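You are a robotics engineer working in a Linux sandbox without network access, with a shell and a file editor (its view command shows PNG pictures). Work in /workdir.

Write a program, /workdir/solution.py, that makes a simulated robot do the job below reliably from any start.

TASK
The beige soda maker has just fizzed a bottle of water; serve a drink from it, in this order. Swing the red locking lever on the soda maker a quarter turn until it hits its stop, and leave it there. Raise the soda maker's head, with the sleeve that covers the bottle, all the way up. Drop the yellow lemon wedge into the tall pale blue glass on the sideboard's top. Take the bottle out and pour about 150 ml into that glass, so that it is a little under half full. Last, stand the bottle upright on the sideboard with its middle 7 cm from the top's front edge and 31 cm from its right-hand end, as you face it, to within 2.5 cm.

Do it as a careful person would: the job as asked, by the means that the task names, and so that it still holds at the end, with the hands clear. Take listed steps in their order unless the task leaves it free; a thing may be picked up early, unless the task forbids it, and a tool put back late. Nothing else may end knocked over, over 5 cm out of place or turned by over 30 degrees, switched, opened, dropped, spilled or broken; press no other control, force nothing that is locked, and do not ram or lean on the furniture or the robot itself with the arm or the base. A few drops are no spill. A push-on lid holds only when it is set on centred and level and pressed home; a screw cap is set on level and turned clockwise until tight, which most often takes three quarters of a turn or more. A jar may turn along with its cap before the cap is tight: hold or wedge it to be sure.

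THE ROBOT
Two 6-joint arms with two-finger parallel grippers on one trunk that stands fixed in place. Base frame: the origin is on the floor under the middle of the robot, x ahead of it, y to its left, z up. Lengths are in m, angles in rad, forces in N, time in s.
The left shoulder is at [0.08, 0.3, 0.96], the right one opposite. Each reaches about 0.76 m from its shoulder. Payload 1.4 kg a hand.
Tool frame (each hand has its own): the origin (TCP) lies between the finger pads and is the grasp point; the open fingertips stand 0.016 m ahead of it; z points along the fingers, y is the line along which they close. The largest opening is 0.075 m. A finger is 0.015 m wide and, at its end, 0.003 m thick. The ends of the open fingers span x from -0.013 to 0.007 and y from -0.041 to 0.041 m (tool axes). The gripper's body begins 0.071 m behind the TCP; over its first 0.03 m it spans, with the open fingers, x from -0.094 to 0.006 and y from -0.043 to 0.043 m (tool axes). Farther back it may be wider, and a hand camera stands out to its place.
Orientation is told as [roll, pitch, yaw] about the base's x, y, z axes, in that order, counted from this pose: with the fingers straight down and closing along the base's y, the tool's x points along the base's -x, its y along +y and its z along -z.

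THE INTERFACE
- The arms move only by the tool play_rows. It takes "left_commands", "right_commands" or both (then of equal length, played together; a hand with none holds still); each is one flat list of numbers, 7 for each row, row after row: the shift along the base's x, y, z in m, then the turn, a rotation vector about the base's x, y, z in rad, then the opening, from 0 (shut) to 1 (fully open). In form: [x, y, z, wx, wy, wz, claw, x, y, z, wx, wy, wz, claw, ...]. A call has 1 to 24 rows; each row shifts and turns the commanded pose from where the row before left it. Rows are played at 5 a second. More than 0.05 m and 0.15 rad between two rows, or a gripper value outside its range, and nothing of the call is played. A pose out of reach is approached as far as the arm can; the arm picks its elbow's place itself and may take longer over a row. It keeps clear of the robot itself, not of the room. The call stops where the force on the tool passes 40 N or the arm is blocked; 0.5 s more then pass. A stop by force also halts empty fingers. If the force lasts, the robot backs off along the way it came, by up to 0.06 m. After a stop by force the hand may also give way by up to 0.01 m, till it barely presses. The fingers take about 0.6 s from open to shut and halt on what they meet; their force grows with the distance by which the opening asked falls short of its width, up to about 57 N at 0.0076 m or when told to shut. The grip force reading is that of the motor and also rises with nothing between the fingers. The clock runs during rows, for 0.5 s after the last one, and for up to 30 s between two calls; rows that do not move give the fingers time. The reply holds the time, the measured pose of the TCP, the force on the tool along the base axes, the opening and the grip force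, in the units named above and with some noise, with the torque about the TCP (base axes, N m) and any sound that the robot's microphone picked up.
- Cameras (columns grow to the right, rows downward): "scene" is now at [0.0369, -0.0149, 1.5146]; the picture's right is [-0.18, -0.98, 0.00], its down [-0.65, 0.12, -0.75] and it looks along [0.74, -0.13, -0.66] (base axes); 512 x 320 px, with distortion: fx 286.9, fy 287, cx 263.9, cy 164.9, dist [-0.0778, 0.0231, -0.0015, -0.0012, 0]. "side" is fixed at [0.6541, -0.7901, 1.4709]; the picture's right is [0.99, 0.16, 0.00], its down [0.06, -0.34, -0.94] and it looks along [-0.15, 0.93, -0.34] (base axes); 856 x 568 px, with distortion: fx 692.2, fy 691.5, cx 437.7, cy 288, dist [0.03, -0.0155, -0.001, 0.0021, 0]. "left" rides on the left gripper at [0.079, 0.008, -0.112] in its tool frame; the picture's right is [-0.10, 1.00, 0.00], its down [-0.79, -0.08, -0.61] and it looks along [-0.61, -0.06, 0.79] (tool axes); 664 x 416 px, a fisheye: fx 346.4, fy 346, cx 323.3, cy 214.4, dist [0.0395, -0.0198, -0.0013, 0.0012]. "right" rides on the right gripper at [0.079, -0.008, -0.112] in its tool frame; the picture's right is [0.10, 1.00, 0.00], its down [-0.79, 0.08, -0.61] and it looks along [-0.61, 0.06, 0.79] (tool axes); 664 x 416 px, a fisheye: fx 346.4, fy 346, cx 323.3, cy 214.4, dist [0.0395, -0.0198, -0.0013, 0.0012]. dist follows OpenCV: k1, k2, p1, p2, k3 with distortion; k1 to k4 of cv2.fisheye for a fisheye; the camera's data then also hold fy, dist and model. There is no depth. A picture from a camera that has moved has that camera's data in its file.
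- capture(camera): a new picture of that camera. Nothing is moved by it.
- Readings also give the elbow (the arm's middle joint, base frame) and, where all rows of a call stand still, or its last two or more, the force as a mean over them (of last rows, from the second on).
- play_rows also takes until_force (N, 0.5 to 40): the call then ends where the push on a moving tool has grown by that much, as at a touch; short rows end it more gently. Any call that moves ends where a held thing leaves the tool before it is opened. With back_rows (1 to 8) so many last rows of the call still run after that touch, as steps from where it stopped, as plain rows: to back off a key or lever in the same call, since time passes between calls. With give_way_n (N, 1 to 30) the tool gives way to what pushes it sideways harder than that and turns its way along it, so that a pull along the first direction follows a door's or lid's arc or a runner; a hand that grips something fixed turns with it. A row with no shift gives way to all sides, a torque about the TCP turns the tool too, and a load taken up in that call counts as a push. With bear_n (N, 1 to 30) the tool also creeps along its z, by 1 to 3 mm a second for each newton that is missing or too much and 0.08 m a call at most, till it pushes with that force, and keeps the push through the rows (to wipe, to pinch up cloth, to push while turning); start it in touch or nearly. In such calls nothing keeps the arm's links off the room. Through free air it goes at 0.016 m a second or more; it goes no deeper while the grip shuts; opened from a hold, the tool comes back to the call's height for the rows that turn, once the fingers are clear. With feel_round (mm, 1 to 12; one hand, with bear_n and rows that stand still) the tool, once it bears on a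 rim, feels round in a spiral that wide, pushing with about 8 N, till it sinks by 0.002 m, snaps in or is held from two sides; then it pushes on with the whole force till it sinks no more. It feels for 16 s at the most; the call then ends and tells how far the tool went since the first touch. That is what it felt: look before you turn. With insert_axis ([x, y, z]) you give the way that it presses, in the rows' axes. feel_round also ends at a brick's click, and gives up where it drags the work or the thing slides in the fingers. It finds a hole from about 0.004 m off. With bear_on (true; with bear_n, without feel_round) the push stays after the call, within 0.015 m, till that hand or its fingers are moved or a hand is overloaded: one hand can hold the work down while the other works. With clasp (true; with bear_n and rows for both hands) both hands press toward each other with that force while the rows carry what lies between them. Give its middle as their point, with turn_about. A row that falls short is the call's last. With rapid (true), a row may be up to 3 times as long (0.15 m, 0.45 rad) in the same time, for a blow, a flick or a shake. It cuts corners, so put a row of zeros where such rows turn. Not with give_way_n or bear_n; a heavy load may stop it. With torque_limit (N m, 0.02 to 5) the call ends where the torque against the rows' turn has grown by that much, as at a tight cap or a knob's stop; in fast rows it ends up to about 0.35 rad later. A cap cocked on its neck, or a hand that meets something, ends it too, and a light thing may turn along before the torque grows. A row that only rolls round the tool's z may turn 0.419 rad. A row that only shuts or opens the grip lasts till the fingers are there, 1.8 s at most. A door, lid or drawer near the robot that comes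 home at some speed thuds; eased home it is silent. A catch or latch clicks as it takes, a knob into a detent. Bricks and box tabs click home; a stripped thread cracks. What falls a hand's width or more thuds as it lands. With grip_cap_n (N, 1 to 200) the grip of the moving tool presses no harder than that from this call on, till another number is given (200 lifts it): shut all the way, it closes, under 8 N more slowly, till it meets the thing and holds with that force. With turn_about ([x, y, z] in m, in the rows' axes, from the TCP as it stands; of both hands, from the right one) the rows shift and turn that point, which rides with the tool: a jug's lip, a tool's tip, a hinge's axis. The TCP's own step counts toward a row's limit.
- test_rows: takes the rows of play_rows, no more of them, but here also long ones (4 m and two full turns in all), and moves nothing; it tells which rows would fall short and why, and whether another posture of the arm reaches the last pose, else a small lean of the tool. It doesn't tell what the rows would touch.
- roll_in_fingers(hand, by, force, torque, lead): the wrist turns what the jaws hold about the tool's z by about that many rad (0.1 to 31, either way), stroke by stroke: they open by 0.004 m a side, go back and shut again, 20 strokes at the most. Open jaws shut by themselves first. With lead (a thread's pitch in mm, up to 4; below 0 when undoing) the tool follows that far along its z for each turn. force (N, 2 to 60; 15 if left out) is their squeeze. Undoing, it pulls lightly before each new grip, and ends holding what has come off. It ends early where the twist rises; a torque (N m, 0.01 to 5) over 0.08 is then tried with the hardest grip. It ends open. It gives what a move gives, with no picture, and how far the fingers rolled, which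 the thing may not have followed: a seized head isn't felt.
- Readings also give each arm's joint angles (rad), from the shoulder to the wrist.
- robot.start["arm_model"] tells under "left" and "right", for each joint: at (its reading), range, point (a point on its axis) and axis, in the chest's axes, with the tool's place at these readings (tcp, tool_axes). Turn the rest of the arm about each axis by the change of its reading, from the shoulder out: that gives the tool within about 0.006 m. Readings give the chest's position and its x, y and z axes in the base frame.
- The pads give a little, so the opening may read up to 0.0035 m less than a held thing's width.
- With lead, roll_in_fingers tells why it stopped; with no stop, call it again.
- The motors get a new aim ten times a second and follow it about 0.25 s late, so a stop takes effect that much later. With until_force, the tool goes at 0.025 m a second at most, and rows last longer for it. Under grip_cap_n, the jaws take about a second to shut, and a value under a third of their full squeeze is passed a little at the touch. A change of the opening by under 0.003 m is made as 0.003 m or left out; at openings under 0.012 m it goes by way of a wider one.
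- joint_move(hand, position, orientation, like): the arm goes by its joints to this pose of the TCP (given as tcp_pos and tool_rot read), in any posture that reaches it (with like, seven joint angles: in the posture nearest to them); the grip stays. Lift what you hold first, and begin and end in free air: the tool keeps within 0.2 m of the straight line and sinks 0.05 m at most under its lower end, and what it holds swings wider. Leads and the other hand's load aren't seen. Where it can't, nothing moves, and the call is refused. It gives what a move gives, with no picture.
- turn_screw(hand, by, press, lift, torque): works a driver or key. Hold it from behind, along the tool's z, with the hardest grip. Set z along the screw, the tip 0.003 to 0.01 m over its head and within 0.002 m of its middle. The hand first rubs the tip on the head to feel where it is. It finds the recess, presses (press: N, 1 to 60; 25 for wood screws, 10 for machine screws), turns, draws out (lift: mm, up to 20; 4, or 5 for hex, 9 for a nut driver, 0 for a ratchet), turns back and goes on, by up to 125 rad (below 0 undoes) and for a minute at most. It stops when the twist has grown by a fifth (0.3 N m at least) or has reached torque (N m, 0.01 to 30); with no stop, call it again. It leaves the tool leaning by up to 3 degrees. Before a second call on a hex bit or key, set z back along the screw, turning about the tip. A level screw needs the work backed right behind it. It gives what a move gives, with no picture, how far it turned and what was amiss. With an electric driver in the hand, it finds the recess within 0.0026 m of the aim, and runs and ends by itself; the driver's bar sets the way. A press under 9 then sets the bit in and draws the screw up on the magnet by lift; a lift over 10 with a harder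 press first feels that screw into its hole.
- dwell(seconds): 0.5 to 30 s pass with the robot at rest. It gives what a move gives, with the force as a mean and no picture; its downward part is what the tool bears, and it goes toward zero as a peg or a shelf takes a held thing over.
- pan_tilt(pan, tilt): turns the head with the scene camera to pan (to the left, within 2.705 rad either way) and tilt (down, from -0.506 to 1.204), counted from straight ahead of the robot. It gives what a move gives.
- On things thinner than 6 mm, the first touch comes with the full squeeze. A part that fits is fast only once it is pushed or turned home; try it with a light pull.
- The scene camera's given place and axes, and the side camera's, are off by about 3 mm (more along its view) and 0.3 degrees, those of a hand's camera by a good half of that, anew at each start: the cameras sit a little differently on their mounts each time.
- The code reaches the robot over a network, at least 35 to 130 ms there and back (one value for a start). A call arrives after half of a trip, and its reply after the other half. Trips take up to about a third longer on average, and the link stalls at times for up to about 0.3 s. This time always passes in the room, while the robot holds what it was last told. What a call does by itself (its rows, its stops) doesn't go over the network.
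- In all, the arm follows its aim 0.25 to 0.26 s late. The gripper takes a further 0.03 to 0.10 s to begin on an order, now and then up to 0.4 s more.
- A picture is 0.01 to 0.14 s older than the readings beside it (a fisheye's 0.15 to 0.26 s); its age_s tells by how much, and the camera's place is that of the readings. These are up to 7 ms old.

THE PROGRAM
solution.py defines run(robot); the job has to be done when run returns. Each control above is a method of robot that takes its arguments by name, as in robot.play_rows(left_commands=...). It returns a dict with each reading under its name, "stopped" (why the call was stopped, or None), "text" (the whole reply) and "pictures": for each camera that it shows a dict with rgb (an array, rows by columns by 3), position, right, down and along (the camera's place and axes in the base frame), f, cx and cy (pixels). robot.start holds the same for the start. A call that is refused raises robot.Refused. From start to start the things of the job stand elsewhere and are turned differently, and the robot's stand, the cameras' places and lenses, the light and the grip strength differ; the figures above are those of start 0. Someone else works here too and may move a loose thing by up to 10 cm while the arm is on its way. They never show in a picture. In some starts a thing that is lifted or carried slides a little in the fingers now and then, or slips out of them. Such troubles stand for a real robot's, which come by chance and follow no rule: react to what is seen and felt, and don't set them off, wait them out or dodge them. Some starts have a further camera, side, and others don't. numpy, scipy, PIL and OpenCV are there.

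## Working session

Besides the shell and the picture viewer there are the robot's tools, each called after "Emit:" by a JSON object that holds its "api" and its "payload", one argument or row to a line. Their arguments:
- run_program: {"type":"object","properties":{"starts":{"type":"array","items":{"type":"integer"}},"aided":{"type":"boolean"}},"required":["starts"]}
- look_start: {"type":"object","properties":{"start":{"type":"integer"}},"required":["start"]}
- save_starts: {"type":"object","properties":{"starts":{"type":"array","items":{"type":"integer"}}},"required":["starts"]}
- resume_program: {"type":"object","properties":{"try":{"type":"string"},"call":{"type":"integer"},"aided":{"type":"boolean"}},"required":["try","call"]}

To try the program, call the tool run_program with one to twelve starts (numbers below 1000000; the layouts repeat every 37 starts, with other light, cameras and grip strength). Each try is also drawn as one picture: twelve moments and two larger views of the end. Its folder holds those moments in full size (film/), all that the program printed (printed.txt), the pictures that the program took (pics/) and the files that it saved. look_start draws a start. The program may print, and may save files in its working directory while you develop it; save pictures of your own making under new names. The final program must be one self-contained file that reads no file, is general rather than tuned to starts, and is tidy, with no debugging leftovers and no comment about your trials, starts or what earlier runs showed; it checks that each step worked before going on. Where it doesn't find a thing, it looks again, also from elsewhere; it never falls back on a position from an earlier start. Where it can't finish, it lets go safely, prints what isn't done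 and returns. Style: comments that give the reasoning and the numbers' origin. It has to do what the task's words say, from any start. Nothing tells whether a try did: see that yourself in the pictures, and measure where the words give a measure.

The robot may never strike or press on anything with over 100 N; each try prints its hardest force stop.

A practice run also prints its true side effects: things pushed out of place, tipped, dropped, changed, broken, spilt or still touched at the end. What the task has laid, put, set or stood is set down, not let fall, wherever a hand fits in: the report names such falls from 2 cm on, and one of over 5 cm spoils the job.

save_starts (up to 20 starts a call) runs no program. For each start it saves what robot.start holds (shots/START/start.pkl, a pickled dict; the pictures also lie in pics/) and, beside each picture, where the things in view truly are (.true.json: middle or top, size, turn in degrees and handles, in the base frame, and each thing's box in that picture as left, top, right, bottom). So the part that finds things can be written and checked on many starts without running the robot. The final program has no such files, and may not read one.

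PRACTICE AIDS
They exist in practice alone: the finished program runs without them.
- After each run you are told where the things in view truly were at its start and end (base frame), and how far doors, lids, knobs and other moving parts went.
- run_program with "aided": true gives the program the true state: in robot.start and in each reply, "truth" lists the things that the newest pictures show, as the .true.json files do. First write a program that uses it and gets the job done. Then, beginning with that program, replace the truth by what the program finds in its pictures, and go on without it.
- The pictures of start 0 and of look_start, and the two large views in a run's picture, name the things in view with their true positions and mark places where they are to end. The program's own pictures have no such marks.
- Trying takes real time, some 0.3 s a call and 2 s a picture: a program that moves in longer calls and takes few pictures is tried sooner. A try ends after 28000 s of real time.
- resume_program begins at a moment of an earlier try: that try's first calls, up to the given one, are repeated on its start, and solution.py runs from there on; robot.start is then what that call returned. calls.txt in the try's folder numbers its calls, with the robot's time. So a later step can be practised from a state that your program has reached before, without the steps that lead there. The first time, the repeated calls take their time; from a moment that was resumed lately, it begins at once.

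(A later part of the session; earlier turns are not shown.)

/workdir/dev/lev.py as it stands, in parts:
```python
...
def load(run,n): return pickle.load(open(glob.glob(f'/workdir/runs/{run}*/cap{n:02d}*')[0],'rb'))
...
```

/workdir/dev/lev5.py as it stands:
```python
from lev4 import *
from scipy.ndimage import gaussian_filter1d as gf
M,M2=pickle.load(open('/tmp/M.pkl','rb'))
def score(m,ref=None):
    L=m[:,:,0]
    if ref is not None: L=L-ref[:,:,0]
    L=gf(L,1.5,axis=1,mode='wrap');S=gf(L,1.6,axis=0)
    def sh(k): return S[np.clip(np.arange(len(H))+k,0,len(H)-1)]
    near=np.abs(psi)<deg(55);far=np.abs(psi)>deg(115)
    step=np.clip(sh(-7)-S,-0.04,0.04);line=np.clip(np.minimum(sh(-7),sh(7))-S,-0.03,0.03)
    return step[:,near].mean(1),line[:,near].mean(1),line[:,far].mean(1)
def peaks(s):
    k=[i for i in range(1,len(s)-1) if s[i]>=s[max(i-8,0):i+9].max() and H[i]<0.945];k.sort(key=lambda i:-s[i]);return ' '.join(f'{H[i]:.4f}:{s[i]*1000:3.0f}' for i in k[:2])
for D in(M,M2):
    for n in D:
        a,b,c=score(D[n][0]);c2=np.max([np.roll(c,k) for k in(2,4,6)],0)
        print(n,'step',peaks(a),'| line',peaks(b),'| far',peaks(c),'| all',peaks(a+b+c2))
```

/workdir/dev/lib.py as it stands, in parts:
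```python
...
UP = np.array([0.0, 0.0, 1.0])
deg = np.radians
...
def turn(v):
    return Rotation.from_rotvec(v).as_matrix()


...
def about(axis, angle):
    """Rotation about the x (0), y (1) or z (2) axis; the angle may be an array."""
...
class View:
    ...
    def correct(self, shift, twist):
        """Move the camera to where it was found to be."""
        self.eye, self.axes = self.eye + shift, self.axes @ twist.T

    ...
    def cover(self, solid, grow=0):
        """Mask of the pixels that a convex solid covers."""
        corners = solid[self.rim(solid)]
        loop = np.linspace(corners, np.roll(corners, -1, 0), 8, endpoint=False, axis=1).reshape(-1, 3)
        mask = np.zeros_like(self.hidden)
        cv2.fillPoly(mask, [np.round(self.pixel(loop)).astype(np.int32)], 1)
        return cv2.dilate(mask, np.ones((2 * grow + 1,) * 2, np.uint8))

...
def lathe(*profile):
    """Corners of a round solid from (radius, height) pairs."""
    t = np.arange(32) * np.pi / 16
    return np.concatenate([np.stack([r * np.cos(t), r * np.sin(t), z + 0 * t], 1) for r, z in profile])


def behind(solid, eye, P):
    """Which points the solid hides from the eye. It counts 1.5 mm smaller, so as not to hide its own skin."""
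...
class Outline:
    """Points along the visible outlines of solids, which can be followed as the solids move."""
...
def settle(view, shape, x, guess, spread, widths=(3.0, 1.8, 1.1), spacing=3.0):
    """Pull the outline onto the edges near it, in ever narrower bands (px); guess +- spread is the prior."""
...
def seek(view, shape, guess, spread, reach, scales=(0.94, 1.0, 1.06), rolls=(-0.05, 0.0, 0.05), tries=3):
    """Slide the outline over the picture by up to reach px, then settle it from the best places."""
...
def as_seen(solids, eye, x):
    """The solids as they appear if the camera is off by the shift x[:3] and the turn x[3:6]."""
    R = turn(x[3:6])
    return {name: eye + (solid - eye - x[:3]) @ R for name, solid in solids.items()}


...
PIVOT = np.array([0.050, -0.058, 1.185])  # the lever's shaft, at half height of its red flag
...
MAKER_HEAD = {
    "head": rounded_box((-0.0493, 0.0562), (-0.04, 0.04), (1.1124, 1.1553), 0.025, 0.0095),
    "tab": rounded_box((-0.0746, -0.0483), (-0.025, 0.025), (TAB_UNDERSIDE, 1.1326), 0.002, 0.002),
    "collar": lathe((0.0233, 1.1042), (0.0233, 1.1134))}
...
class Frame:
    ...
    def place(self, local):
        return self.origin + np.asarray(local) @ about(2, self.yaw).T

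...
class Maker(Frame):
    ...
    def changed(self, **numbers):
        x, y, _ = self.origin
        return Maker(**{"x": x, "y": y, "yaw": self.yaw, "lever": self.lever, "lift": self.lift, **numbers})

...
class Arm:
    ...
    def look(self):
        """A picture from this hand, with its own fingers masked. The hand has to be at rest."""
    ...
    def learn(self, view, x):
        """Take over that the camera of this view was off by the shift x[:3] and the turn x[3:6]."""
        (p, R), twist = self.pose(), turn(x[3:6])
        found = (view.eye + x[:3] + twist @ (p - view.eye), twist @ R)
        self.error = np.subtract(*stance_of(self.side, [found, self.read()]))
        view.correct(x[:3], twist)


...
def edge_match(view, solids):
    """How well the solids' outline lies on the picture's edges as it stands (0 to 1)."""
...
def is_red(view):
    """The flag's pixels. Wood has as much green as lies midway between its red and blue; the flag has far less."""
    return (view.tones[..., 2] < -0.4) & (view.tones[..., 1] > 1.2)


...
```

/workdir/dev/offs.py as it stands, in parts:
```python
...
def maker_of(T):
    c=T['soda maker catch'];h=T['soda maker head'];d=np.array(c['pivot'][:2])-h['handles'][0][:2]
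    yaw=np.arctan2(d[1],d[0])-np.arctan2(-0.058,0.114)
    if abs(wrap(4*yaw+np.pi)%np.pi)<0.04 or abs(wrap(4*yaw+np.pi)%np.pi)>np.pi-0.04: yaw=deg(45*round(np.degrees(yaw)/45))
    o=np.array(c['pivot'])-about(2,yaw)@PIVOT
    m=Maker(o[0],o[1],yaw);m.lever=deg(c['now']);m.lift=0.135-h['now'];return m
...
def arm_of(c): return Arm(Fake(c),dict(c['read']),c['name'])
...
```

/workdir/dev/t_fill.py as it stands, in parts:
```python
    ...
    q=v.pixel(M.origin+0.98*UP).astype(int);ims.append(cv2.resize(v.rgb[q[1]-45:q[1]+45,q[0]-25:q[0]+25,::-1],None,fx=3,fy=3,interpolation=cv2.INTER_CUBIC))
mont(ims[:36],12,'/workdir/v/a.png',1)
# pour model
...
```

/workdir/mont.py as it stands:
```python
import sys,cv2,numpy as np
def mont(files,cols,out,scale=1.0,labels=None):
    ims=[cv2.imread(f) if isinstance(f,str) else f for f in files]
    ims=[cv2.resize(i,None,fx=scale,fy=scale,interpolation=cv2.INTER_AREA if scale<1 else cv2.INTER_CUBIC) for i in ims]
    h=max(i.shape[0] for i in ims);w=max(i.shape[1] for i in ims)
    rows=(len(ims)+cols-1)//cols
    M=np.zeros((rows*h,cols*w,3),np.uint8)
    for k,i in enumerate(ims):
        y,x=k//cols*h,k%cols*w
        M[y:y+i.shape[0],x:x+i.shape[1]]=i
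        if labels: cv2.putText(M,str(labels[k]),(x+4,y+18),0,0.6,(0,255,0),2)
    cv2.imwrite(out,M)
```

```bash
cd /workdir; for r in 005 006 012 013 015; do echo "== $r"; cut -c1-235 runs/${r}_start23/log.txt | head -34; done; grep -h "heard" runs/0*/raw.txt | grep -o "heard[^|]*" | sort | uniq -c
```

```text
== 005
[7 16s] pre right at [-0.0251 -0.1138  1.1897] err [-1.3 -3.4  1.7] [-0.2 -0.2 -0.5] F [-4.6, -1.5, -1.3] T [-0.08, -0.02, -0.04] gap 0.0 43.2 | lever 0.0 piv [0.706, -0.031, 1.16] head 0.135
[8 16s] fix pre 0.76 527 shift [ 13.3  -0.4 -18.8] twist [-3.   2.2  0.4] +- [0.4 0.6 0.5 1.  2.  2.7]
[11 20s] near right at [ 0.0143 -0.0869  1.1876] err [-0.5  0.4 -0.4] [ 0.1 -0.1  0.1] F [-4.2, -1.7, 0.8] T [-0.03, 0.02, 0.04] gap 0.0 43.9 | lever 0.0 piv [0.706, -0.031, 1.16] head 0.135
[12 20s] fix near 0.71 550 shift [ 12.6   1.3 -19.5] twist [-3.1  2.2 -0.3] +- [0.3 0.4 0.6 1.1 2.8 2. ]
[14 22s] th0 right at [ 0.0276 -0.0802  1.1886] err [-0.1 -0.6  0.6] [-0.  -0.2 -0.3] F [-9.4, -1.8, -3.4] T [0.0, -0.09, -0.07] gap 0.0 43.3 | lever 1.2 piv [0.706, -0.031, 1.16] head 0.135
[16 23s] th10 right at [ 0.0309 -0.0804  1.1888] err [-0.5 -0.4  0.8] [ 0.  -0.1 -0.3] F [-11.3, -2.5, -3.7] T [-0.02, -0.13, -0.04] gap 0.0 43.6 | lever 10.8 piv [0.706, -0.031, 1.16] head 0.135
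[18 24s] th20 right at [ 0.0357 -0.0797  1.1889] err [0.2 0.6 0.9] [ 0.  -0.1 -0.3] F [-11.0, -3.0, -2.9] T [-0.03, -0.1, -0.03] gap 0.0 43.7 | lever 23.5 piv [0.706, -0.031, 1.16] head 0.135
[20 25s] th30 right at [ 0.0394 -0.0813  1.1888] err [-2.7  3.   0.8] [-0.  -0.1  0.5] F [-10.3, -2.6, -3.2] T [-0.02, -0.09, -0.06] gap 0.0 44.6 | lever 31.6 piv [0.706, -0.031, 1.16] head 0.135
[22 26s] th40 right at [ 0.0427 -0.0832  1.1887] err [-6.5  5.7  0.7] [-0.3  0.4  1.8] F [-13.3, -3.8, -3.6] T [0.0, -0.06, -0.05] gap 0.0 44.1 | lever 35.8 piv [0.707, -0.032, 1.16] head 0.135
[24 27s] th50 right at [ 0.0469 -0.0829  1.1889] err [-6.   5.   0.9] [-0.4  0.4  1.7] F [-13.8, -3.8, -4.4] T [-0.02, -0.07, 0.03] gap 0.0 43.3 | lever 47.9 piv [0.71, -0.033, 1.16] head 0.135
[26 28s] th60 right at [ 0.0528 -0.0832  1.1891] err [-2.8  2.2  1.1] [-0.2  0.2  0.6] F [-16.0, -5.6, -5.0] T [-0.03, -0.05, 0.1] gap 0.0 43.9 | lever 63.6 piv [0.71, -0.033, 1.16] head 0.135
[28 29s] th70 right at [ 0.0568 -0.0824  1.1888] err [-1.  -0.1  0.8] [-0.1 -0.   0.3] F [-11.7, -4.2, -4.1] T [0.01, -0.1, 0.07] gap 0.0 43.6 | lever 69.3 piv [0.71, -0.033, 1.16] head 0.135
[30 30s] th80 right at [ 0.0598 -0.0809  1.1892] err [ 0.4 -1.9  1.2] [-0.1 -0.2 -0.2] F [-15.5, -4.8, -4.8] T [0.02, -0.14, 0.04] gap 0.0 43.9 | lever 75.3 piv [0.71, -0.033, 1.16] head 0.135
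[32 31s] th90 right at [ 0.0623 -0.0809  1.1911] err [ 1.9 -5.5  3.1] [ 0.  -0.5 -0.9] F [-12.5, -4.8, -3.5] T [0.02, -0.12, 0.05] gap 0.0 43.9 | lever 75.3 piv [0.71, -0.033, 1.16] head 0.135
[34 32s] th100 right at [ 0.0646 -0.0807  1.1925] err [ 3.8 -9.   4.5] [ 0.1 -0.6 -1.3] F [-12.8, -5.6, -4.4] T [-0.02, -0.09, 0.06] gap 0.0 43.3 | lever 75.7 piv [0.71, -0.033, 1.16] head 0.135
[36 35s] after right at [ 0.0143 -0.1001  1.1794] err [ 4.9  2.5 -8.6] [-0.4  1.3 -0.4] F [7.3, 1.4, 1.7] T [-0.04, 0.03, -0.05] gap 0.0 44.0 | lever 77.3 piv [0.71, -0.033, 1.16] head 0.135
[37 35s] fix after 0.7 506 shift [  7.    7.4 -20.5] twist [-2.9  2.2 -1.7] +- [0.3 0.5 0.7 1.1 3.  2.2]
[41 41s] fix tab 0.68 829 shift [  8.5  10.5 -20.5] twist [-4.7  2.2 -2.3] +- [0.5 0.7 0.4 0.8 1.7 2.1]
[43 44s] under right at [-0.0725 -0.0009  1.1533] err [-0.3  0.4  1.1] [ 0.  -0.2  0. ] F [-3.8, -1.3, 0.0] T [-0.07, 0.01, -0.04] gap 0.075 0.1 | lever 77.3 piv [0.71, -0.033, 1.16] head 0.135
[46 46s] dz0.008 right at [-0.0718 -0.0005  1.1573] err [ 0.4  0.8 -2.9] [-0.2  0.   0.1] F [-1.9, -1.1, -2.4] T [0.02, -0.13, -0.02] gap 0.075 0.0 | lever 77.3 piv [0.71, -0.033, 1.16] head 0.135
[48 47s] dz0.015 right at [-0.0707 -0.0002  1.1612] err [ 1.5  1.1 -6. ] [-0.4  0.5  0.1] F [-1.9, 0.5, -0.8] T [-0.01, -0.03, 0.01] gap 0.075 0.1 | lever 77.3 piv [0.71, -0.033, 1.16] head 0.135
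[50 48s] dz0.03 right at [-0.0692  0.0006  1.1617] err [  3.    1.9 -20.5] [-1.5  2.2  0.1] F [-4.3, -1.6, -3.3] T [0.06, -0.13, -0.03] gap 0.075 0.0 | lever 77.3 piv [0.71, -0.033, 1.16] head 0.135
[52 49s] dz0.06 right at [-0.0673  0.002   1.1617] err [  4.9   3.3 -50.5] [-4.1  6.7  0.1] F [-5.4, -3.2, -7.6] T [0.13, -0.07, 0.0] gap 0.075 0.0 | lever 77.3 piv [0.71, -0.033, 1.16] head 0.135
[54 51s] dz0.1 right at [-0.063   0.0049  1.1609] err [  9.2   6.2 -91.3] [-7.6 12.4  0.1] F [-7.1, -4.9, -12.3] T [0.33, -0.2, -0.07] gap 0.075 0.5 | lever 77.3 piv [0.71, -0.033, 1.16] head 0.135
[55 53s]    !! ['stopped in row 4 (right hand): the arm was blocked (hand on something outside); the commanded pose is now the measured one']
[56 53s] dz0.125 right at [-0.062   0.0061  1.1475] err [0. 0. 0.] [0. 0. 0.] F [-0.7, -0.1, -0.1] T [-0.06, 0.09, 0.04] gap 0.075 0.2 | lever 77.3 piv [0.71, -0.033, 1.16] head 0.135
[57 58s]    !! ['stopped in row 18 (right hand): the arm was blocked (hand on something outside); the commanded pose is now the measured one']
[58 58s] dz0.135 right at [-0.0567  0.0103  1.1526] err [0. 0. 0.] [0. 0. 0.] F [-4.4, -2.4, -5.3] T [0.03, 0.09, -0.01] gap 0.075 0.0 | lever 77.3 piv [0.705, -0.032, 1.16] head 0.135
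[59 64s]    !! ['stopped in row 22 (right hand): the arm was blocked (hand on something outside); the commanded pose is now the measured one']
[60 64s] dz0.14 right at [-0.0521  0.0111  1.1501] err [0. 0. 0.] [0. 0. 0.] F [-7.0, -4.0, -4.9] T [0.1, -0.03, 0.0] gap 0.075 0.0 | lever 77.3 piv [0.7, -0.031, 1.16] head 0.135
[61 70s]    !! ['stopped in row 23 (right hand): the arm was blocked (hand on something outside); the commanded pose is now the measured one']
[62 70s] dz0.145 right at [-0.0519  0.0118  1.1493] err [0. 0. 0.] [0. 0. 0.] F [-6.1, -4.0, -8.8] T [0.19, -0.2, 0.05] gap 0.075 1.0 | lever 77.3 piv [0.698, -0.031, 1.16] head 0.135
[63 75s]    !! ['stopped in row 20 (right hand): the arm was blocked (hand on something outside); the commanded pose is now the measured one']
[64 75s] dz0.15 right at [-0.0517  0.0121  1.1487] err [0. 0. 0.] [0. 0. 0.] F [-8.7, -5.1, -10.7] T [0.27, -0.26, 0.04] gap 0.075 0.1 | lever 77.3 piv [0.698, -0.03, 1.16] head 0.135
== 006
[2 35s] fix pre 0.68 533 shift [ 10.2   3.3 -19.8] twist [-3.1  3.3  0.6] +- [0.4 0.5 0.6 1.2 2.9 2.2]
[7 42s] near right at [ 0.062  -0.0889  1.1814] err [ 1.   0.8 -3.6] [-0.2  0.5  0.1] F [-15.5, -3.5, -5.7] T [0.05, -0.13, 0.01] gap 0.0 43.6 | lever 77.3 piv [0.71, -0.033, 1.16] head 0.135
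[8 42s] fix near 0.74 434 shift [ 12.    1.1 -21. ] twist [-2.8  2.2  0.1] +- [0.3 0.3 0.4 1.1 2.6 1.9]
[10 44s] k0 right at [ 0.061  -0.0827  1.1861] err [-0.6 -1.1  1.1] [ 0.1 -0.1 -0.1] F [-16.2, -3.9, -4.4] T [0.03, -0.03, -0.01] gap 0.0 43.5 | lever 77.3 piv [0.71, -0.033, 1.16] head 0.135
[10 44s] {'name': 'soda bottle', 'centre': [0.658, 0.023, 0.989], 'size': [0.08, 0.08, 0.23], 'yaw': -178.0, 'tilt': 0, 'foot_top_z': [0.874, 1.104]}
[12 44s] k5 right at [ 0.0627 -0.0797  1.1853] err [ 0.8 -3.   0.3] [ 0.1 -0.2 -0.4] F [-10.7, -2.7, -4.4] T [0.03, -0.09, 0.1] gap 0.0 44.1 | lever 77.8 piv [0.71, -0.033, 1.16] head 0.135
[12 44s] {'name': 'soda bottle', 'centre': [0.658, 0.023, 0.989], 'size': [0.08, 0.08, 0.23], 'yaw': -178.0, 'tilt': 0, 'foot_top_z': [0.874, 1.104]}
[14 46s] k10 right at [ 0.0658 -0.0791  1.1852] err [ 3.5 -7.3  0.2] [ 0.2 -0.  -1.1] F [-11.9, -4.4, -3.9] T [0.04, -0.05, 0.03] gap 0.0 43.6 | lever 77.8 piv [0.71, -0.033, 1.16] head 0.135
[14 46s] {'name': 'soda bottle', 'centre': [0.658, 0.023, 0.989], 'size': [0.08, 0.08, 0.23], 'yaw': -178.0, 'tilt': 0, 'foot_top_z': [0.874, 1.104]}
[16 46s] k15 right at [ 0.0681 -0.0766  1.1838] err [ 5.5 -9.7 -1.2] [ 0.2 -0.  -1.6] F [-11.2, -4.2, -3.9] T [0.04, -0.07, 0.0] gap 0.0 44.1 | lever 82.1 piv [0.71, -0.033, 1.16] head 0.135
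[16 46s] {'name': 'soda bottle', 'centre': [0.658, 0.023, 0.989], 'size': [0.08, 0.08, 0.23], 'yaw': -178.0, 'tilt': 0, 'foot_top_z': [0.874, 1.104]}
[18 48s] k20 right at [ 0.0677 -0.0729  1.1876] err [  4.7 -11.    2.6] [ 0.3 -0.3 -1.9] F [-10.6, -3.3, -3.0] T [0.05, -0.12, 0.03] gap 0.0 43.5 | lever 88.7 piv [0.71, -0.033, 1.16] head 0.135
[18 48s] {'name': 'soda bottle', 'centre': [0.658, 0.023, 0.989], 'size': [0.08, 0.08, 0.23], 'yaw': -178.0, 'tilt': 0, 'foot_top_z': [0.874, 1.104]}
[20 48s] k25 right at [ 0.0693 -0.0679  1.1854] err [  5.8 -11.    0.4] [ 0.3 -0.  -2.1] F [-15.1, -4.7, -5.5] T [0.09, -0.1, -0.12] gap 0.0 43.4 | lever 90.0 piv [0.71, -0.033, 1.16] head 0.135
[20 48s] {'name': 'soda bottle', 'centre': [0.658, 0.023, 0.989], 'size': [0.08, 0.08, 0.23], 'yaw': -178.0, 'tilt': 0, 'foot_top_z': [0.874, 1.104]}
[21 50s]    !! ['stopped in row 1 (right hand): the force on the tool passed its limit at 40 N (the readings are from after the stop); the commanded pose is now the measured one']
[22 50s] k30 right at [ 0.0772 -0.0663  1.1571] err [0. 0. 0.] [0. 0. 0.] F [9.0, 2.5, 1.1] T [0.04, 0.05, -0.03] gap 0.0 0.1 | lever 90.0 piv [0.71, -0.033, 1.16] head 0.135
[22 50s] {'name': 'soda bottle', 'centre': [0.658, 0.023, 0.989], 'size': [0.08, 0.08, 0.23], 'yaw': -178.0, 'tilt': 0, 'foot_top_z': [0.874, 1.104]}
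[23 51s]    !! ['stopped in row 6 (right hand): the force on the tool passed its limit at 40 N (the readings are from after the stop); the commanded pose is now the measured one']
[24 51s] k35 right at [ 0.075  -0.0639  1.1611] err [0. 0. 0.] [0. 0. 0.] F [9.0, 2.0, 0.5] T [-0.01, 0.1, -0.01] gap 0.0 0.0 | lever 89.9 piv [0.71, -0.033, 1.16] head 0.135
[24 51s] {'name': 'soda bottle', 'centre': [0.658, 0.023, 0.989], 'size': [0.08, 0.08, 0.23], 'yaw': -178.0, 'tilt': 0, 'foot_top_z': [0.874, 1.104]}
[25 53s]    !! ['stopped in row 4 (right hand): the force on the tool passed its limit at 40 N (the readings are from after the stop); the commanded pose is now the measured one']
[26 53s] k40 right at [ 0.0677 -0.0652  1.1871] err [0. 0. 0.] [0. 0. 0.] F [-15.6, -4.1, -6.3] T [0.03, -0.07, -0.06] gap 0.0 0.1 | lever 89.9 piv [0.71, -0.033, 1.16] head 0.135
[26 53s] {'name': 'soda bottle', 'centre': [0.658, 0.023, 0.989], 'size': [0.08, 0.08, 0.23], 'yaw': -178.0, 'tilt': 0, 'foot_top_z': [0.874, 1.104]}
[28 56s] after right at [ 0.0108 -0.1187  1.1839] err [ 1.4  3.9 -1.1] [-0.6  0.2  0. ] F [8.1, 2.5, 3.9] T [-0.04, 0.05, -0.03] gap 0.0 0.1 | lever 83.8 piv [0.71, -0.033, 1.16] head 0.135
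[29 56s] fix after 0.54 367 shift [ 12.    1.1 -21. ] twist [-2.8  2.2  0.1] +- [0.5 0.8 1.3 2.2 5.4 3.3]
[33 62s] fix tab 0.69 839 shift [ 10.1   2.3 -20. ] twist [-4.8  2.3 -0.4] +- [0.5 0.7 0.4 0.8 1.6 2.2]
[35 66s] under right at [-0.0732 -0.0017  1.1524] err [-1.  -0.5  0.2] [-0.2 -0.1 -0.1] F [-4.4, -3.0, -2.4] T [0.0, -0.06, -0.08] gap 0.0749 0.0 | lever 83.8 piv [0.71, -0.033, 1.16] head 0.135
[37 67s] dz0.008 right at [-0.0719 -0.0009  1.1578] err [ 0.3  0.3 -2.4] [-0.4  0.1 -0. ] F [-3.6, -1.4, -1.0] T [-0.02, -0.06, -0.03] gap 0.0749 0.1 | lever 83.8 piv [0.71, -0.033, 1.16] head 0.135
[39 68s] dz0.015 right at [-0.0713 -0.0005  1.1616] err [ 0.9  0.7 -5.6] [-0.6  0.5  0. ] F [-4.4, -2.0, -3.3] T [0.0, -0.14, -0.05] gap 0.0749 0.4 | lever 83.8 piv [0.71, -0.033, 1.16] head 0.135
[41 69s] dz0.025 right at [-0.0701  0.0001  1.1619] err [  2.1   1.4 -15.3] [-1.4  1.8 -0. ] F [-4.7, -1.0, -3.1] T [0.06, -0.1, -0.06] gap 0.0749 0.4 | lever 83.8 piv [0.71, -0.033, 1.16] head 0.135
[43 70s] dz0.035 right at [-0.069   0.0004  1.1621] err [  3.2   1.7 -25.1] [-2.3  3.3 -0. ] F [-6.1, -3.5, -3.3] T [0.1, -0.07, -0.07] gap 0.0749 0.8 | lever 83.8 piv [0.71, -0.033, 1.16] head 0.135
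[45 72s] dz0.05 right at [-0.0681  0.0009  1.1619] err [  4.1   2.3 -40.3] [-3.6  5.5 -0.1] F [-8.4, -5.1, -7.0] T [0.19, -0.24, -0.02] gap 0.075 2.0 | lever 83.8 piv [0.71, -0.033, 1.16] head 0.135
[46 74s]    !! ['stopped in row 4 (right hand): the arm was blocked (hand on something outside); the commanded pose is now the measured one']
== 012
[0 70s] restored
[4 76s] fix pre 0.63 828 shift [ 12.8   2.7 -16.6] twist [-2.4  1.7  0.3] +- [0.3 0.5 0.3 0.9 1.2 2.1]
[8 80s] fix pre2 0.62 834 shift [ 13.    0.5 -17.3] twist [-2.6  1.7  0. ] +- [0.3 0.4 0.2 0.8 1.  1.8]
[11 84s] in right at [ 0.0109 -0.0402  1.1401] err [1.2 0.1 0.1] [-0.1 -0.2 -0.3] F [-6.2, -2.5, -0.1] T [0.02, -0.07, 0.0] gap 0.075 0.0 | lever 90.0 piv [0.71, -0.033, 1.16] head 0.135
[15 88s] F8 right at [ 0.0111 -0.0399  1.1436] err [1.4 0.5 3.6] [ 0.1 -0.6 -0.3] F [-0.4, 0.7, 1.7] T [-0.2, 0.14, 0.1] gap 0.0589 10.4 | lever 90.0 piv [0.71, -0.033, 1.16] head 0.135
[17 90s] F14 right at [ 0.0111 -0.0399  1.1436] err [1.4 0.5 3.6] [ 0.1 -0.6 -0.3] F [0.7, -0.1, 1.6] T [-0.25, 0.18, 0.06] gap 0.0589 9.8 | lever 90.0 piv [0.71, -0.033, 1.16] head 0.135
[19 93s] F20 right at [ 0.011  -0.0398  1.1436] err [1.3 0.6 3.6] [ 0.1 -0.6 -0.3] F [1.4, 0.3, 2.0] T [-0.37, 0.24, 0.08] gap 0.0586 16.8 | lever 90.0 piv [0.71, -0.033, 1.16] head 0.135
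[21 95s] F26 right at [ 0.0108 -0.0416  1.1518] err [ 1.2 -1.3 11.8] [ 0.7 -2.1 -0.5] F [-10.7, -3.9, -1.3] T [0.19, -0.11, -0.01] gap 0.0414 23.0 | lever 90.0 piv [0.71, -0.033, 1.16] head 0.117
== 013
[0 95s] restored
[3 97s] open right at [ 0.0105 -0.0407  1.153 ] err [ 0.8 -0.4 13. ] [ 0.6 -2.2 -0.5] F [1.1, 0.4, 1.6] T [-0.03, -0.02, -0.01] gap 0.075 0.2 | lever 90.0 piv [0.71, -0.033, 1.16] head 0.117
[5 100s] out right at [-0.0498 -0.1009  1.1312] err [  3.7   3.2 -18.7] [-0.7  1.4 -0.5] F [5.6, 0.7, -0.8] T [0.03, 0.05, 0.0] gap 0.075 0.0 | lever 90.0 piv [0.71, -0.033, 1.16] head 0.1203
[7 104s] fix tab 0.65 832 shift [ 11.3   1.5 -15.8] twist [-4.8  3.3 -0.1] +- [0.5 0.7 0.4 0.8 1.7 2.2]
[10 108s] under right at [-0.0728 -0.0003  1.1702] err [-0.6  1.  -0. ] [ 0.1  0.1 -0.1] F [-4.5, -2.4, -1.7] T [0.04, -0.04, -0.03] gap 0.075 0.1 | lever 90.0 piv [0.71, -0.033, 1.16] head 0.1203
[12 110s] F4 right at [-0.0715 -0.0008  1.1796] err [  2.6   1.6 -10.3] [-0.6  1.1  0.2] F [-2.0, -1.4, -1.2] T [-0.03, 0.12, -0.04] gap 0.075 0.0 | lever 90.0 piv [0.71, -0.033, 1.16] head 0.1202
[14 111s] F6 right at [-0.0717 -0.      1.1805] err [ 2.4  2.4 -9.4] [-0.8  1.2  0.3] F [-5.2, -2.9, -3.6] T [0.07, -0.08, -0.03] gap 0.075 0.1 | lever 90.0 piv [0.71, -0.033, 1.16] head 0.1202
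[16 113s] F8 right at [-0.0715 -0.      1.1804] err [ 2.6  2.4 -9.5] [-0.8  1.3  0.2] F [-3.3, -2.0, -1.5] T [-0.02, 0.02, -0.03] gap 0.075 0.1 | lever 90.0 piv [0.71, -0.033, 1.16] head 0.1203
[18 116s] F10 right at [-0.0714  0.0001  1.1807] err [ 2.7  2.5 -9.2] [-0.9  1.6  0.3] F [0.8, 0.5, 2.5] T [-0.05, 0.12, -0.04] gap 0.075 0.1 | lever 90.0 piv [0.71, -0.033, 1.16] head 0.1203
[20 119s] F12 right at [-0.0714 -0.0001  1.1806] err [ 2.7  2.3 -9.3] [-0.8  1.5  0.2] F [-0.5, -0.4, 0.8] T [-0.02, 0.15, -0.04] gap 0.075 0.0 | lever 90.0 piv [0.71, -0.033, 1.16] head 0.1202
[22 123s] F14 right at [-0.072  -0.0004  1.1809] err [ 2.1  2.  -9. ] [-0.5  1.3  0.3] F [-3.2, -2.0, -0.4] T [-0.03, 0.08, -0.01] gap 0.075 0.1 | lever 90.0 piv [0.71, -0.033, 1.16] head 0.1196
[24 127s] F16 right at [-0.0746 -0.0007  1.1901] err [-0.5  1.6  0.2] [0.2 0.1 0.1] F [0.5, -0.4, -0.1] T [0.0, 0.01, -0.01] gap 0.075 0.0 | lever 90.0 piv [0.71, -0.033, 1.16] head 0.1074
[26 132s] F18 right at [-0.0738 -0.0016  1.1929] err [0.3 0.7 3. ] [ 0.7 -0.2  0. ] F [-1.7, -1.0, 1.5] T [0.06, 0.01, -0.01] gap 0.075 0.0 | lever 90.0 piv [0.71, -0.033, 1.16] head 0.0768
== 015
[0 132s w0] restored
[2 133s w6] under right at [-0.0705 -0.0001  1.2081] err [ 1.7  1.2 -2.3] [ 0.1  0.3 -0.1] lead [ 3. -0.  7.] F [-2.0, 1.1, -2.6] gap 0.075 0.1 | lever 90.0 head 0.0768
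[4 135s w10] trim right at [-0.0715 -0.0002  1.2101] err [ 0.7  1.  -0.3] [-0.3 -0.1 -0. ] lead [-0. -2. 11.] F [4.8, 2.6, 1.5] gap 0.075 0.1 | lever 90.0 head 0.0768
[5 135s w14] fixhead h0 0.68 lift 0.0575 true 0.0582
[5 135s w14] 17
[6 141s w31]    !! ['heard: click']
[7 141s w33] h0.1_14.2 right at [-0.0795 -0.0039  1.263 ] err [-7.1 -3.  14.8] [ 1.1 -1.4 -0. ] lead [-0. -2. 11.] F [-0.1, -1.1, 1.1] gap 0.075 0.0 | lever 90.0 head 0.0
[8 141s w37] fixhead h 0.61 lift 0.1362 true 0.135
[8 141s w37] [0.652, 0.018, 0.989]
[8 141s w37] 15
[10 147s w54] h0.125_14.2 right at [-0.0745 -0.0033  1.2799] err [-2.1 -2.1  6.7] [ 0.3 -0.3  0.1] lead [-0. -2. 11.] F [-4.9, -2.9, -4.9] gap 0.075 0.1 | lever 90.0 head 0.0
[11 147s w58] fixhead h 0.68 lift 0.1344 true 0.135
[11 147s w58] [0.649, 0.015, 0.989]
[11 147s w58] 13
[13 152s w72] h0.135_14.2 right at [-0.0724 -0.003   1.2857] err [-0.1 -1.8  2.5] [-0.   0.1  0. ] lead [-0. -2. 11.] F [4.7, 3.0, 4.0] gap 0.075 0.0 | lever 90.0 head 0.0
[14 152s w75] fixhead h 0.66 lift 0.1351 true 0.135
[14 152s w75] [0.646, 0.009, 0.989]
[14 152s w75] 14
[16 157s w92] h0.135_15.5 right at [-0.0736 -0.0038  1.2917] err [-1.2 -2.6  8.5] [ 0.4 -0.8  0.3] lead [-0. -2. 11.] F [4.1, 1.6, 3.3] gap 0.075 0.0 | lever 90.0 head 0.0001
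[17 157s w96] fixhead h 0.63 lift 0.1332 true 0.1349
[17 157s w96] [0.644, 0.001, 0.989]
[17 157s w96] 12
[19 162s w129] h0.135_17 right at [-0.074  -0.0047  1.2913] err [-1.6 -3.5  8.1] [ 0.4 -0.6 -0. ] lead [-0. -2. 11.] F [2.8, 2.0, 4.3] gap 0.075 0.1 | lever 90.0 head 0.0002
[20 162s w132] fixhead h 0.62 lift 0.1328 true 0.1348
[20 162s w132] [0.641, -0.005, 0.989]
[21 166s w149] back right at [-0.1104 -0.0135  1.2812] err [ 0.5 -1.9  1. ] [-0.3 -0.1 -0.3] lead [-0. -2. 11.] F [2.3, 2.0, 0.6] gap 0.075 0.0 | lever 90.0 head 0.0002
[22 167s w160] back2 right at [-0.1688 -0.0267  1.281 ] err [-0.   0.5  0.8] [-0.4 -0.1  0.1] lead [-0. -2. 11.] F [3.3, 1.1, 2.7] gap 0.075 0.0 | lever 90.0 head 0.0002
[23 167s w163] fixhead out 0.71 lift 0.1331 true 0.1348
[25 175s w199] end right at [-0.1725 -0.0085  1.2807] err [-0.   0.5  0.8] [-0.4 -0.1  0.1] lead [-0. -2. 11.] F [3.3, 1.1, 2.7] gap 0.075 0.0 | lever 90.0 head 0.0002
      1 heard: click
      1 heard: thud
```

```bash
cd /workdir; cat dev/lev.py | head -20; cd dev; timeout 300 python3 lev5.py 2>&1 | tail -20; for f in ../runs/034*/cap0[5-9]* ../runs/034*/cap1[0-5]*right*; do python3 -c "
import pickle,sys;c=pickle.load(open('$f','rb'));print('$f'[-26:],c['read']['time_s'])"; done; grep -n "joint_move" ../runs/034*/raw.txt | cut -c1-60,150-260 | head -20
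```

```text
import sys;sys.path[:0]=['/workdir','/workdir/dev']
from offs import *
from mont import mont
np.set_printoptions(precision=4,suppress=True,linewidth=200)
def load(run,n): return pickle.load(open(glob.glob(f'/workdir/runs/{run}*/cap{n:02d}*')[0],'rb'))
def ring(r,z): return lathe((r,z),(r,z+0.0003))
def draw(v,solids,im,col=(0,255,0)):
    L=Outline(v,solids,3.0)
    for u in L.pixels: cv2.circle(im,tuple(int(x) for x in (u*3+1)),1,col,-1)
if __name__=='__main__':
  ims=[]
  for n in (2,3,5,7,9,13,15):
    c=load('032',n);a=arm_of(c);m=maker_of(c['T']);v=a.look();g=np.array(c['T']['tall glass']['centre'])*[1,1,0]
    D=m.solids(bottle=False);
    def shape(x):
        G={'clear glass':g+lathe((x[7],TOP),(x[6],0.99)),'clear rim':g+ring(x[6],0.99),'clear in':g+ring(x[8],0.99)}
        return as_seen({**D,**G},v.eye,x)
    f=seek(v,shape,np.r_[np.zeros(6),0.036,0.03,0.033],np.r_[[0.015]*3,[0.05]*3,0.001,0.003,0.001],70)
    print(n,round(f.score,2),f.x,[round(f.part(k),2) for k in('clear glass','clear rim','clear in','column')])
    im=cv2.resize(v.rgb[:,:,::-1],None,fx=3,fy=3,interpolation=cv2.INTER_CUBIC);draw(v,shape(f.x),im)
5 step 0.8695: 22 0.8940: 18 | line 0.8725: -0 0.9400: -0 | far 0.8810:  3 0.8730:  2 | all 0.8720: 11 0.8935:  6
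6 step 0.8920: 18 0.8690: 17 | line 0.8745:  0 0.8810: -2 | far 0.9280:  0 0.8720:  0 | all 0.8720:  8 0.8945:  2
7 step 0.8695: 21 0.8945: 20 | line 0.9035:  1 0.8735: -0 | far 0.8715:  2 0.8830: -0 | all 0.8715: 14 0.8950:  8
8 step 0.8685: 36 0.8810: 21 | line 0.8825:  8 0.8715:  3 | far 0.8770:  1 0.9260: -0 | all 0.8815: 19 0.8710: 12
9 step 0.8680: 33 0.8930: 26 | line 0.8945:  4 0.8710: -2 | far 0.8860:  4 0.9200: -1 | all 0.8700: 19 0.8940: 17
10 step 0.8680: 36 0.9050: 35 | line 0.9070: 18 0.8725: -1 | far 0.8995:  7 0.8820:  1 | all 0.9065: 35 0.8705: 17
11 step 0.9130: 34 0.8685: 34 | line 0.9140: 10 0.8725: -2 | far 0.9090: 11 0.9240: -1 | all 0.9135: 40 0.8705: 17
13 step 0.8675: 36 0.9185: 29 | line 0.9195: 10 0.8710:  1 | far 0.9130: 10 0.8865:  1 | all 0.9190: 26 0.8695: 24
14 step 0.9215: 40 0.8675: 35 | line 0.9225: 18 0.8710:  2 | far 0.9155:  9 0.8935: -1 | all 0.9225: 44 0.8705: 22
15 step 0.9170: 40 0.9175: 40 | line 0.9195: 30 0.8685:  1 | far 0.9170: 17 0.8855: 11 | all 0.9190: 86 0.8670: 20
7 step 0.8915: 23 0.8680: 20 | line 0.8720:  0 0.9255:  0 | far 0.8705:  3 0.9200:  2 | all 0.8710: 15 0.8915: 14
8 step 0.8905: 21 0.8680: 21 | line 0.8740:  2 0.8915: -1 | far 0.8695:  3 0.9235: -1 | all 0.8915: 16 0.8705: 12
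9 step 0.8670: 37 0.8915: 24 | line 0.9345:  2 0.8685: -0 | far 0.9040:  3 0.9220:  1 | all 0.8920: 19 0.8680: 15
12 step 0.8670: 35 0.8910: 22 | line 0.9385:  3 0.8805:  2 | far 0.9125:  1 0.9020: -0 | all 0.8915: 19 0.8795: 18
13 step 0.8950: 38 0.8670: 36 | line 0.8715:  5 0.8965:  2 | far 0.8905:  9 0.8780:  4 | all 0.8945: 32 0.8700: 20
14 step 0.9005: 40 0.9010: 40 | line 0.9015: 15 0.8705:  5 | far 0.8980: -0 0.9290: -0 | all 0.9010: 52 0.8690: 26
15 step 0.9190: 40 0.8675: 37 | line 0.9200: 15 0.8710:  3 | far 0.9155:  6 0.8980:  1 | all 0.9190: 56 0.8695: 21
18 step 0.9435:  9 0.9240:  4 | line 0.9245: -1 0.8810: -1 | far 0.9195: 10 0.8750: -2 | all 0.9225:  8 0.9435:  0
tart23/cap05_right_r83.pkl 260.8
tart23/cap06_right_r86.pkl 261.9
tart23/cap07_right_r88.pkl 263.1
rt23/cap08_right_r89.5.pkl 264.3
rt23/cap09_right_r90.5.pkl 265.5
start23/cap10_right_h0.pkl 267.0
start23/cap11_right_h1.pkl 268.6
start23/cap13_right_h2.pkl 270.3
tart23/cap14_right_b78.pkl 271.6
tart23/cap15_right_b78.pkl 273.0
9:9 joint_move {'hand': 'right', 'position': [0.497802231339862554545069242, -2.4969740246573795], 'like': [0.48, 0.023, 0.0, 2.105, -0.744, 1.569, 0.052]} time_s: 250.3 |
10:10 joint_move {'hand': 'right', 'position': [0.506889182263460293608546, -2.618622476383009], 'like': [0.471, -0.019, 0.0, 1.97, -0.564, 1.548, 0.059]} time_s: 251.3 | 
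11:11 joint_move {'hand': 'right', 'position': [0.5232636346.2468209069453229, -2.7214750725214976], 'like': [0.236, -0.07, 0.0, 2.037, -0.585, 1.276, 0.101]} time_s: 252.
12:12 joint_move {'hand': 'right', 'position': [0.53399485031.282278949771845, -2.8078020244848445], 'like': [0.002, -0.044, 0.0, 2.04, -0.644, 0.991, 0.148]} time_s: 253.
13:13 joint_move {'hand': 'right', 'position': [0.5747853608770356330616492, 2.681302816995453], 'like': [-0.213, 0.052, 0.0, 1.986, -0.723, 0.724, 0.215]} time_s: 254.3 |
14:14 joint_move {'hand': 'right', 'position': [0.61513164850.9571085005964605, 2.348171504875139], 'like': [-0.134, 0.145, 0.0, 1.792, -0.459, 0.761, -0.157]} time_s: 255
15:15 joint_move {'hand': 'right', 'position': [0.6112433486495922309471943, 2.2076603059203874], 'like': [-0.059, 0.26, 0.0, 1.58, -0.211, 0.841, -0.499]} time_s: 256.2 |
16:16 joint_move {'hand': 'right', 'position': [0.61307928420.5462037009315146, 2.103498909176171], 'like': [-0.007, 0.257, 0.0, 1.587, -0.087, 0.925, -0.757]} time_s: 257
17:17 joint_move {'hand': 'right', 'position': [0.6199855503.2721741887953104, 1.9947983694332398], 'like': [0.049, 0.239, 0.0, 1.623, -0.033, 1.038, -0.99]} time_s: 258.1
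19:19 joint_move {'hand': 'right', 'position': [0.619597831115562771538701714, 1.9590175813591468], 'like': [0.127, 0.243, 0.0, 1.728, -0.054, 1.213, -1.269]} time_s: 259.
21:21 joint_move {'hand': 'right', 'position': [0.619711169209159672048507028, 1.9382080206800547], 'like': [0.15, 0.244, 0.0, 1.784, -0.084, 1.276, -1.375]} time_s: 260.8
23:23 joint_move {'hand': 'right', 'position': [0.619048453804081285862744233, 1.9258736980557554], 'like': [0.169, 0.248, 0.0, 1.801, -0.101, 1.328, -1.435]} time_s: 261.
25:25 joint_move {'hand': 'right', 'position': [0.62003144400.008690029283532796, 1.918472557672625], 'like': [0.178, 0.248, 0.0, 1.801, -0.093, 1.354, -1.487]} time_s: 26
27:27 joint_move {'hand': 'right', 'position': [0.6169361172.013325952208268932, 1.9168735951383882], 'like': [0.185, 0.248, 0.0, 1.801, -0.093, 1.375, -1.517]} time_s: 26
29:29 joint_move {'hand': 'right', 'position': [0.6195364737.031143311560488218, 1.91436346669063], 'like': [0.187, 0.246, 0.0, 1.813, -0.108, 1.382, -1.534]} time_s: 265.
38:38 joint_move {'hand': 'right', 'position': [0.6147102965.20848149914380487, 1.9790070810796072], 'like': [0.19, 0.248, 0.0, 1.812, -0.108, 1.396, -1.562]} time_s: 271.
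44:44 joint_move {'hand': 'right', 'position': [0.61302923890.39826640876972164, 2.0375208894588024], 'like': [0.143, 0.246, 0.0, 1.812, -0.14, 1.251, -1.353]} time_s: 274
45:45 joint_move {'hand': 'right', 'position': [0.61061906130.5856860609403127, 2.111502280385884], 'like': [0.086, 0.227, 0.0, 1.744, -0.098, 1.131, -1.173]} time_s: 275.
46:46 joint_move {'hand': 'right', 'position': [0.61402567597904024425580841, 2.2068795334440505], 'like': [0.024, 0.223, 0.0, 1.656, -0.065, 1.005, -0.981]} time_s: 276.4
47:47 joint_move {'hand': 'right', 'position': [0.61123387510.9846321480179372, 2.358031715404401], 'like': [-0.031, 0.229, 0.0, 1.627, -0.129, 0.892, -0.745]} time_s: 277
```

```bash
cd /workdir; cat > dev/t_read.py <<'E'
from offs import *
import time
def visible_flag(view, maker):
    solids = maker.solids(False)
    flag = solids["flag"]
    return flag
def read_lever(view, maker):
    red, solids = is_red(view), maker.solids(False)
    cuts = np.array([[a, b, z] for a in (-0.0038, 0.0038) for z in (-0.012, 0.012) for b in np.linspace(-0.0305, 0.018, 25)])
    near = (view.cover(maker.place(PIVOT + lathe((0.036, -0.016), (0.036, 0.016)))) > view.hidden)
    def overlap(angle):
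        P = maker.place(PIVOT + cuts @ about(2, angle).T)
        P = P[~behind(solids["column"], view.eye, P) & ~behind(solids["head"], view.eye, P)]
        flag = (view.cover(P)[near] > 0) if len(P) > 8 else np.zeros(near.sum(), bool)
        return (flag & red[near]).sum() / ((flag | red[near]).sum() + 1)
    angles = deg(np.arange(-6, 100, 2.0))
    fits = np.array([overlap(angle) for angle in angles])
    return np.degrees(np.average(angles, weights=np.maximum(fits - 0.95 * fits.max(), 1e-9))), fits.max()
for f in sorted(glob.glob('/workdir/runs/0[01]*/cap*_right_*.pkl')+glob.glob('/workdir/runs/0[01]*/cap*_left_*.pkl')):
    c=pickle.load(open(f,'rb'))
    if 'soda maker head' not in c['T'] or 'soda maker catch' not in c['T'] or int(f.split('/')[-2][:3])>15: continue
    a=arm_of(c);m=maker_of(c['T']);v=a.look();t=time.time()
    D={k:s for k,s in m.solids().items() if k!='flag'}
    fit=seek(v,lambda x:as_seen(D,v.eye,x),np.zeros(6),np.repeat([0.012,0.05],3),70);t1=time.time()
    if fit.score<0.5: print(f[14:],round(fit.score,2));continue
    a.learn(v,fit.x);r=read_lever(v,m);t2=time.time()
    v=arm_of(c).look()
    B={k:s for k,s in m.solids().items() if k not in MAKER_HEAD}
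    f2=seek(v,lambda x:as_seen(B,v.eye,x),np.zeros(6),np.repeat([0.012,0.05],3),70)
    def head(x): return {k:m.place(s+x[0]*UP) for k,s in MAKER_HEAD.items()}
    v.correct(f2.x[:3],turn(f2.x[3:]))
    L=np.arange(0,0.139,0.003);e=[edge_match(v,head([l])) for l in L];l0=L[np.argmax(e)]
    g=np.r_[np.zeros(6),l0];f3=settle(v,lambda x:as_seen(m.changed(lift=x[6]).solids(),v.eye,x),g,g,np.r_[np.repeat([0.005,0.025],3),0.005])
    print(f[14:17],f.split('/')[-1][3:-4].ljust(18),round(fit.score,2),'lever',round(np.degrees(m.lever)),'read',round(r[0]),round(r[1],2),'| lift',round(m.lift*1000),round(f2.score,2),round(l0*1000),round(max(e),2),round(f3.x[6]*1000),round(f3.score,2),np.diff([t,t1,t2,time.time()]))
E
cd dev; timeout 550 python3 t_read.py
```

```text
004 01_left_           0.75 lever 0 read 46 0.0 | lift 0 0.65 0 0.5 1 0.74 [0.3 0.1 0.4]
004 02_left_           0.73 lever 0 read 6 0.03 | lift 0 0.58 3 0.45 1 0.73 [0.3 0.1 0.5]
004 03_left_           0.83 lever 0 read 3 0.84 | lift 0 0.8 0 0.47 -1 0.85 [0.2 0.1 0.4]
004 04_left_           0.78 lever 0 read 1 0.78 | lift 0 0.66 120 0.2 120 0.48 [0.3 0.2 0.7]
004 05_left_           0.81 lever 0 read 4 0.95 | lift 0 0.8 0 0.34 -1 0.83 [0.4 0.2 0.6]
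004 06_left_           0.69 lever 0 read 5 0.75 | lift 0 0.59 0 0.58 0 0.69 [0.4 0.2 0.7]
004 07_left_           0.55 lever 0 read 46 0.0 | lift 0 0.55 0 0.0 0 0.55 [0.3 0.1 0.7]
004 08_left_           0.73 lever 0 read 46 0.0 | lift 0 0.73 0 0.0 0 0.76 [0.2 0.2 0.6]
004 09_right_          0.78 lever 0 read -5 0.74 | lift 0 0.72 0 0.59 -1 0.78 [0.3 0.2 0.5]
004 10_right_          0.81 lever 0 read -5 0.87 | lift 0 0.8 0 0.53 -1 0.83 [0.2 0.1 0.4]
004 11_right_          0.79 lever 0 read 40 0.9 | lift 0 0.71 0 0.63 0 0.79 [0.3 0.2 0.5]
004 12_right_          0.65 lever 0 read 46 0.0 | lift 0 0.65 0 0.0 0 0.65 [0.3 0.1 0.5]
005 02_right_pre       0.72 lever 0 read 6 0.54 | lift 0 0.76 0 0.35 0 0.76 [0.3 0.2 0.6]
005 03_right_near      0.65 lever 0 read 18 0.32 | lift 0 0.64 0 0.4 1 0.71 [0.3 0.2 0.6]
005 04_right_th0       0.69 lever 1 read 9 0.31 | lift 0 0.64 0 0.32 1 0.72 [0.3 0.2 0.6]
005 07_right_th30      0.66 lever 32 read 19 0.94 | lift 0 0.59 9 0.33 8 0.65 [0.3 0.2 0.6]
005 10_right_th60      0.68 lever 64 read 67 0.88 | lift 0 0.65 15 0.24 15 0.65 [0.3 0.2 0.5]
005 13_right_th90      0.64 lever 75 read 79 0.77 | lift 0 0.62 3 0.34 0 0.69 [0.3 0.1 0.4]
005 15_right_after     0.68 lever 77 read 81 0.76 | lift 0 0.73 0 0.38 0 0.74 [0.3 0.1 0.7]
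005 16_right_after     0.67 lever 77 read 80 0.72 | lift 0 0.7 3 0.32 0 0.74 [0.3 0.2 0.5]
005 17_right_tab       0.51 lever 77 read 75 0.23 | lift 0 0.37 0 0.4 0 0.41 [0.3 0.1 0.5]
005_start23/cap29_right_up.pkl 0.31
006 02_right_pre       0.67 lever 77 read 82 0.83 | lift 0 0.68 3 0.31 0 0.74 [0.3 0.1 0.4]
006 03_right_near      0.71 lever 77 read 81 0.8 | lift 0 0.6 6 0.32 5 0.64 [0.3 0.2 0.5]
006 14_right_after     0.72 lever 84 read 87 0.88 | lift 0 0.76 0 0.41 1 0.79 [0.3 0.2 0.5]
006_start23/cap15_right_tab.pkl 0.43
006_start23/cap22_right_top.pkl 0.33
006 24_right_up        0.76 lever 84 read 80 0.49 | lift 0 0.45 0 0.21 -1 0.75 [0.4 0.2 0.7]
007 06_right_after     0.68 lever 90 read 94 0.74 | lift 0 0.76 3 0.37 2 0.77 [0.4 0.2 0.7]
007_start23/cap07_right_tab.pkl 0.41
007_start23/cap13_right_top.pkl 0.32
007_start23/cap15_right_up.pkl 0.34
008_start23/cap02_right_pre.pkl 0.41
008_start23/cap07_right_top.pkl 0.33
008_start23/cap09_right_up.pkl 0.38
009_start23/cap10_right_top.pkl 0.39
010_start23/cap10_right_bear2.pkl 0.23
011 02_left_l1         0.56 lever 90 read 46 0.0 | lift 0 0.56 0 0.0 0 0.56 [0.3 0.1 0.6]
011 03_left_l2         0.55 lever 90 read 46 0.0 | lift 0 0.55 0 0.0 0 0.55 [0.3 0.1 0.5]
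011 07_left_ltouch     0.65 lever 90 read 46 0.0 | lift 0 0.65 0 0.0 0 0.64 [0.3 0.1 0.5]
011_start23/cap13_right_F27.pkl 0.39
012 02_right_pre       0.63 lever 90 read 98 0.22 | lift 0 0.58 0 0.41 1 0.63 [0.5 0.2 0.6]
012 03_right_pre2      0.53 lever 90 read 98 0.05 | lift 0 0.56 0 0.51 0 0.63 [0.5 0.2 0.7]
012_start23/cap05_right_in.pkl 0.42
012_start23/cap12_right_F26.pkl 0.44
013_start23/cap04_right_tab.pkl 0.36
015_start23/cap02_right_h0.pkl 0.38
015_start23/cap04_right_h.pkl 0.44
015_start23/cap06_right_h.pkl 0.46
015_start23/cap08_right_h.pkl 0.43
015 10_right_h         0.57 lever 90 read 78 0.02 | lift 135 0.58 138 0.38 138 0.65 [0.4 0.2 0.7]
015 12_right_h         0.56 lever 90 read 46 0.0 | lift 135 0.59 138 0.35 139 0.64 [0.4 0.2 0.7]
015 13_right_out       0.71 lever 90 read 76 0.49 | lift 135 0.61 138 0.45 133 0.71 [0.4 0.2 0.7]
```

```bash
cd /workdir; cat > dev/t_wide.py <<'E'
from offs import *
from mont import mont
import time
def draw(v,solids,im,col):
    for u in Outline(v,solids,4.0).pixels: cv2.circle(im,tuple(int(x) for x in u),1,col,-1)
if __name__=='__main__':
  ims=[]
  for f in ['006_start23/cap15_right_tab','007_start23/cap07_right_tab','013_start23/cap04_right_tab','015_start23/cap02_right_h0','012_start23/cap03_right_pre2','012_start23/cap02_right_pre']:
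    c=pickle.load(open(f'/workdir/runs/{f}.pkl','rb'));a=arm_of(c);m=maker_of(c['T']);v=a.look();D=m.solids()
    fit=seek(v,lambda x:as_seen(D,v.eye,x),np.zeros(6),np.repeat([0.012,0.05],3),70)
    print(f,m.yaw,m.lift,fit.score,fit.x*1000)
    im=v.rgb[:,:,::-1].copy();draw(v,D,im,(0,0,255));draw(v,as_seen(D,v.eye,fit.x),im,(0,255,0));ims.append(im)
  mont(ims,2,'/workdir/v/a.png',1)
E
cd dev; python3 t_wide.py
```

```text
006_start23/cap15_right_tab 0.03495762897519872 0.0 0.43937716514408 [  7.9  -2.8 -16.3 -52.9  44.5  16.6]
007_start23/cap07_right_tab 0.03495762897519872 0.0 0.4178114788867067 [  7.1  -3.1 -15.2 -46.2  44.5  18.6]
013_start23/cap04_right_tab 0.03495762897519872 0.014700000000000005 0.34307362451154355 [-21.5  17.9   6.8 -34.6 137.  -29.6]
015_start23/cap02_right_h0 0.04530166795974333 0.058200000000000016 0.37703653326145214 [-12.4   2.2   4.2 -75.8 -83.6  -5.4]
012_start23/cap03_right_pre2 0.03495762897519872 0.0 0.5152360917958351 [ 17.3   3.7  -7.9 -55.   45.6  -5.6]
012_start23/cap02_right_pre 0.03495762897519872 0.0 0.6299294938169469 [ 12.5   1.3 -11.4 -41.1  30.1   6. ]
```

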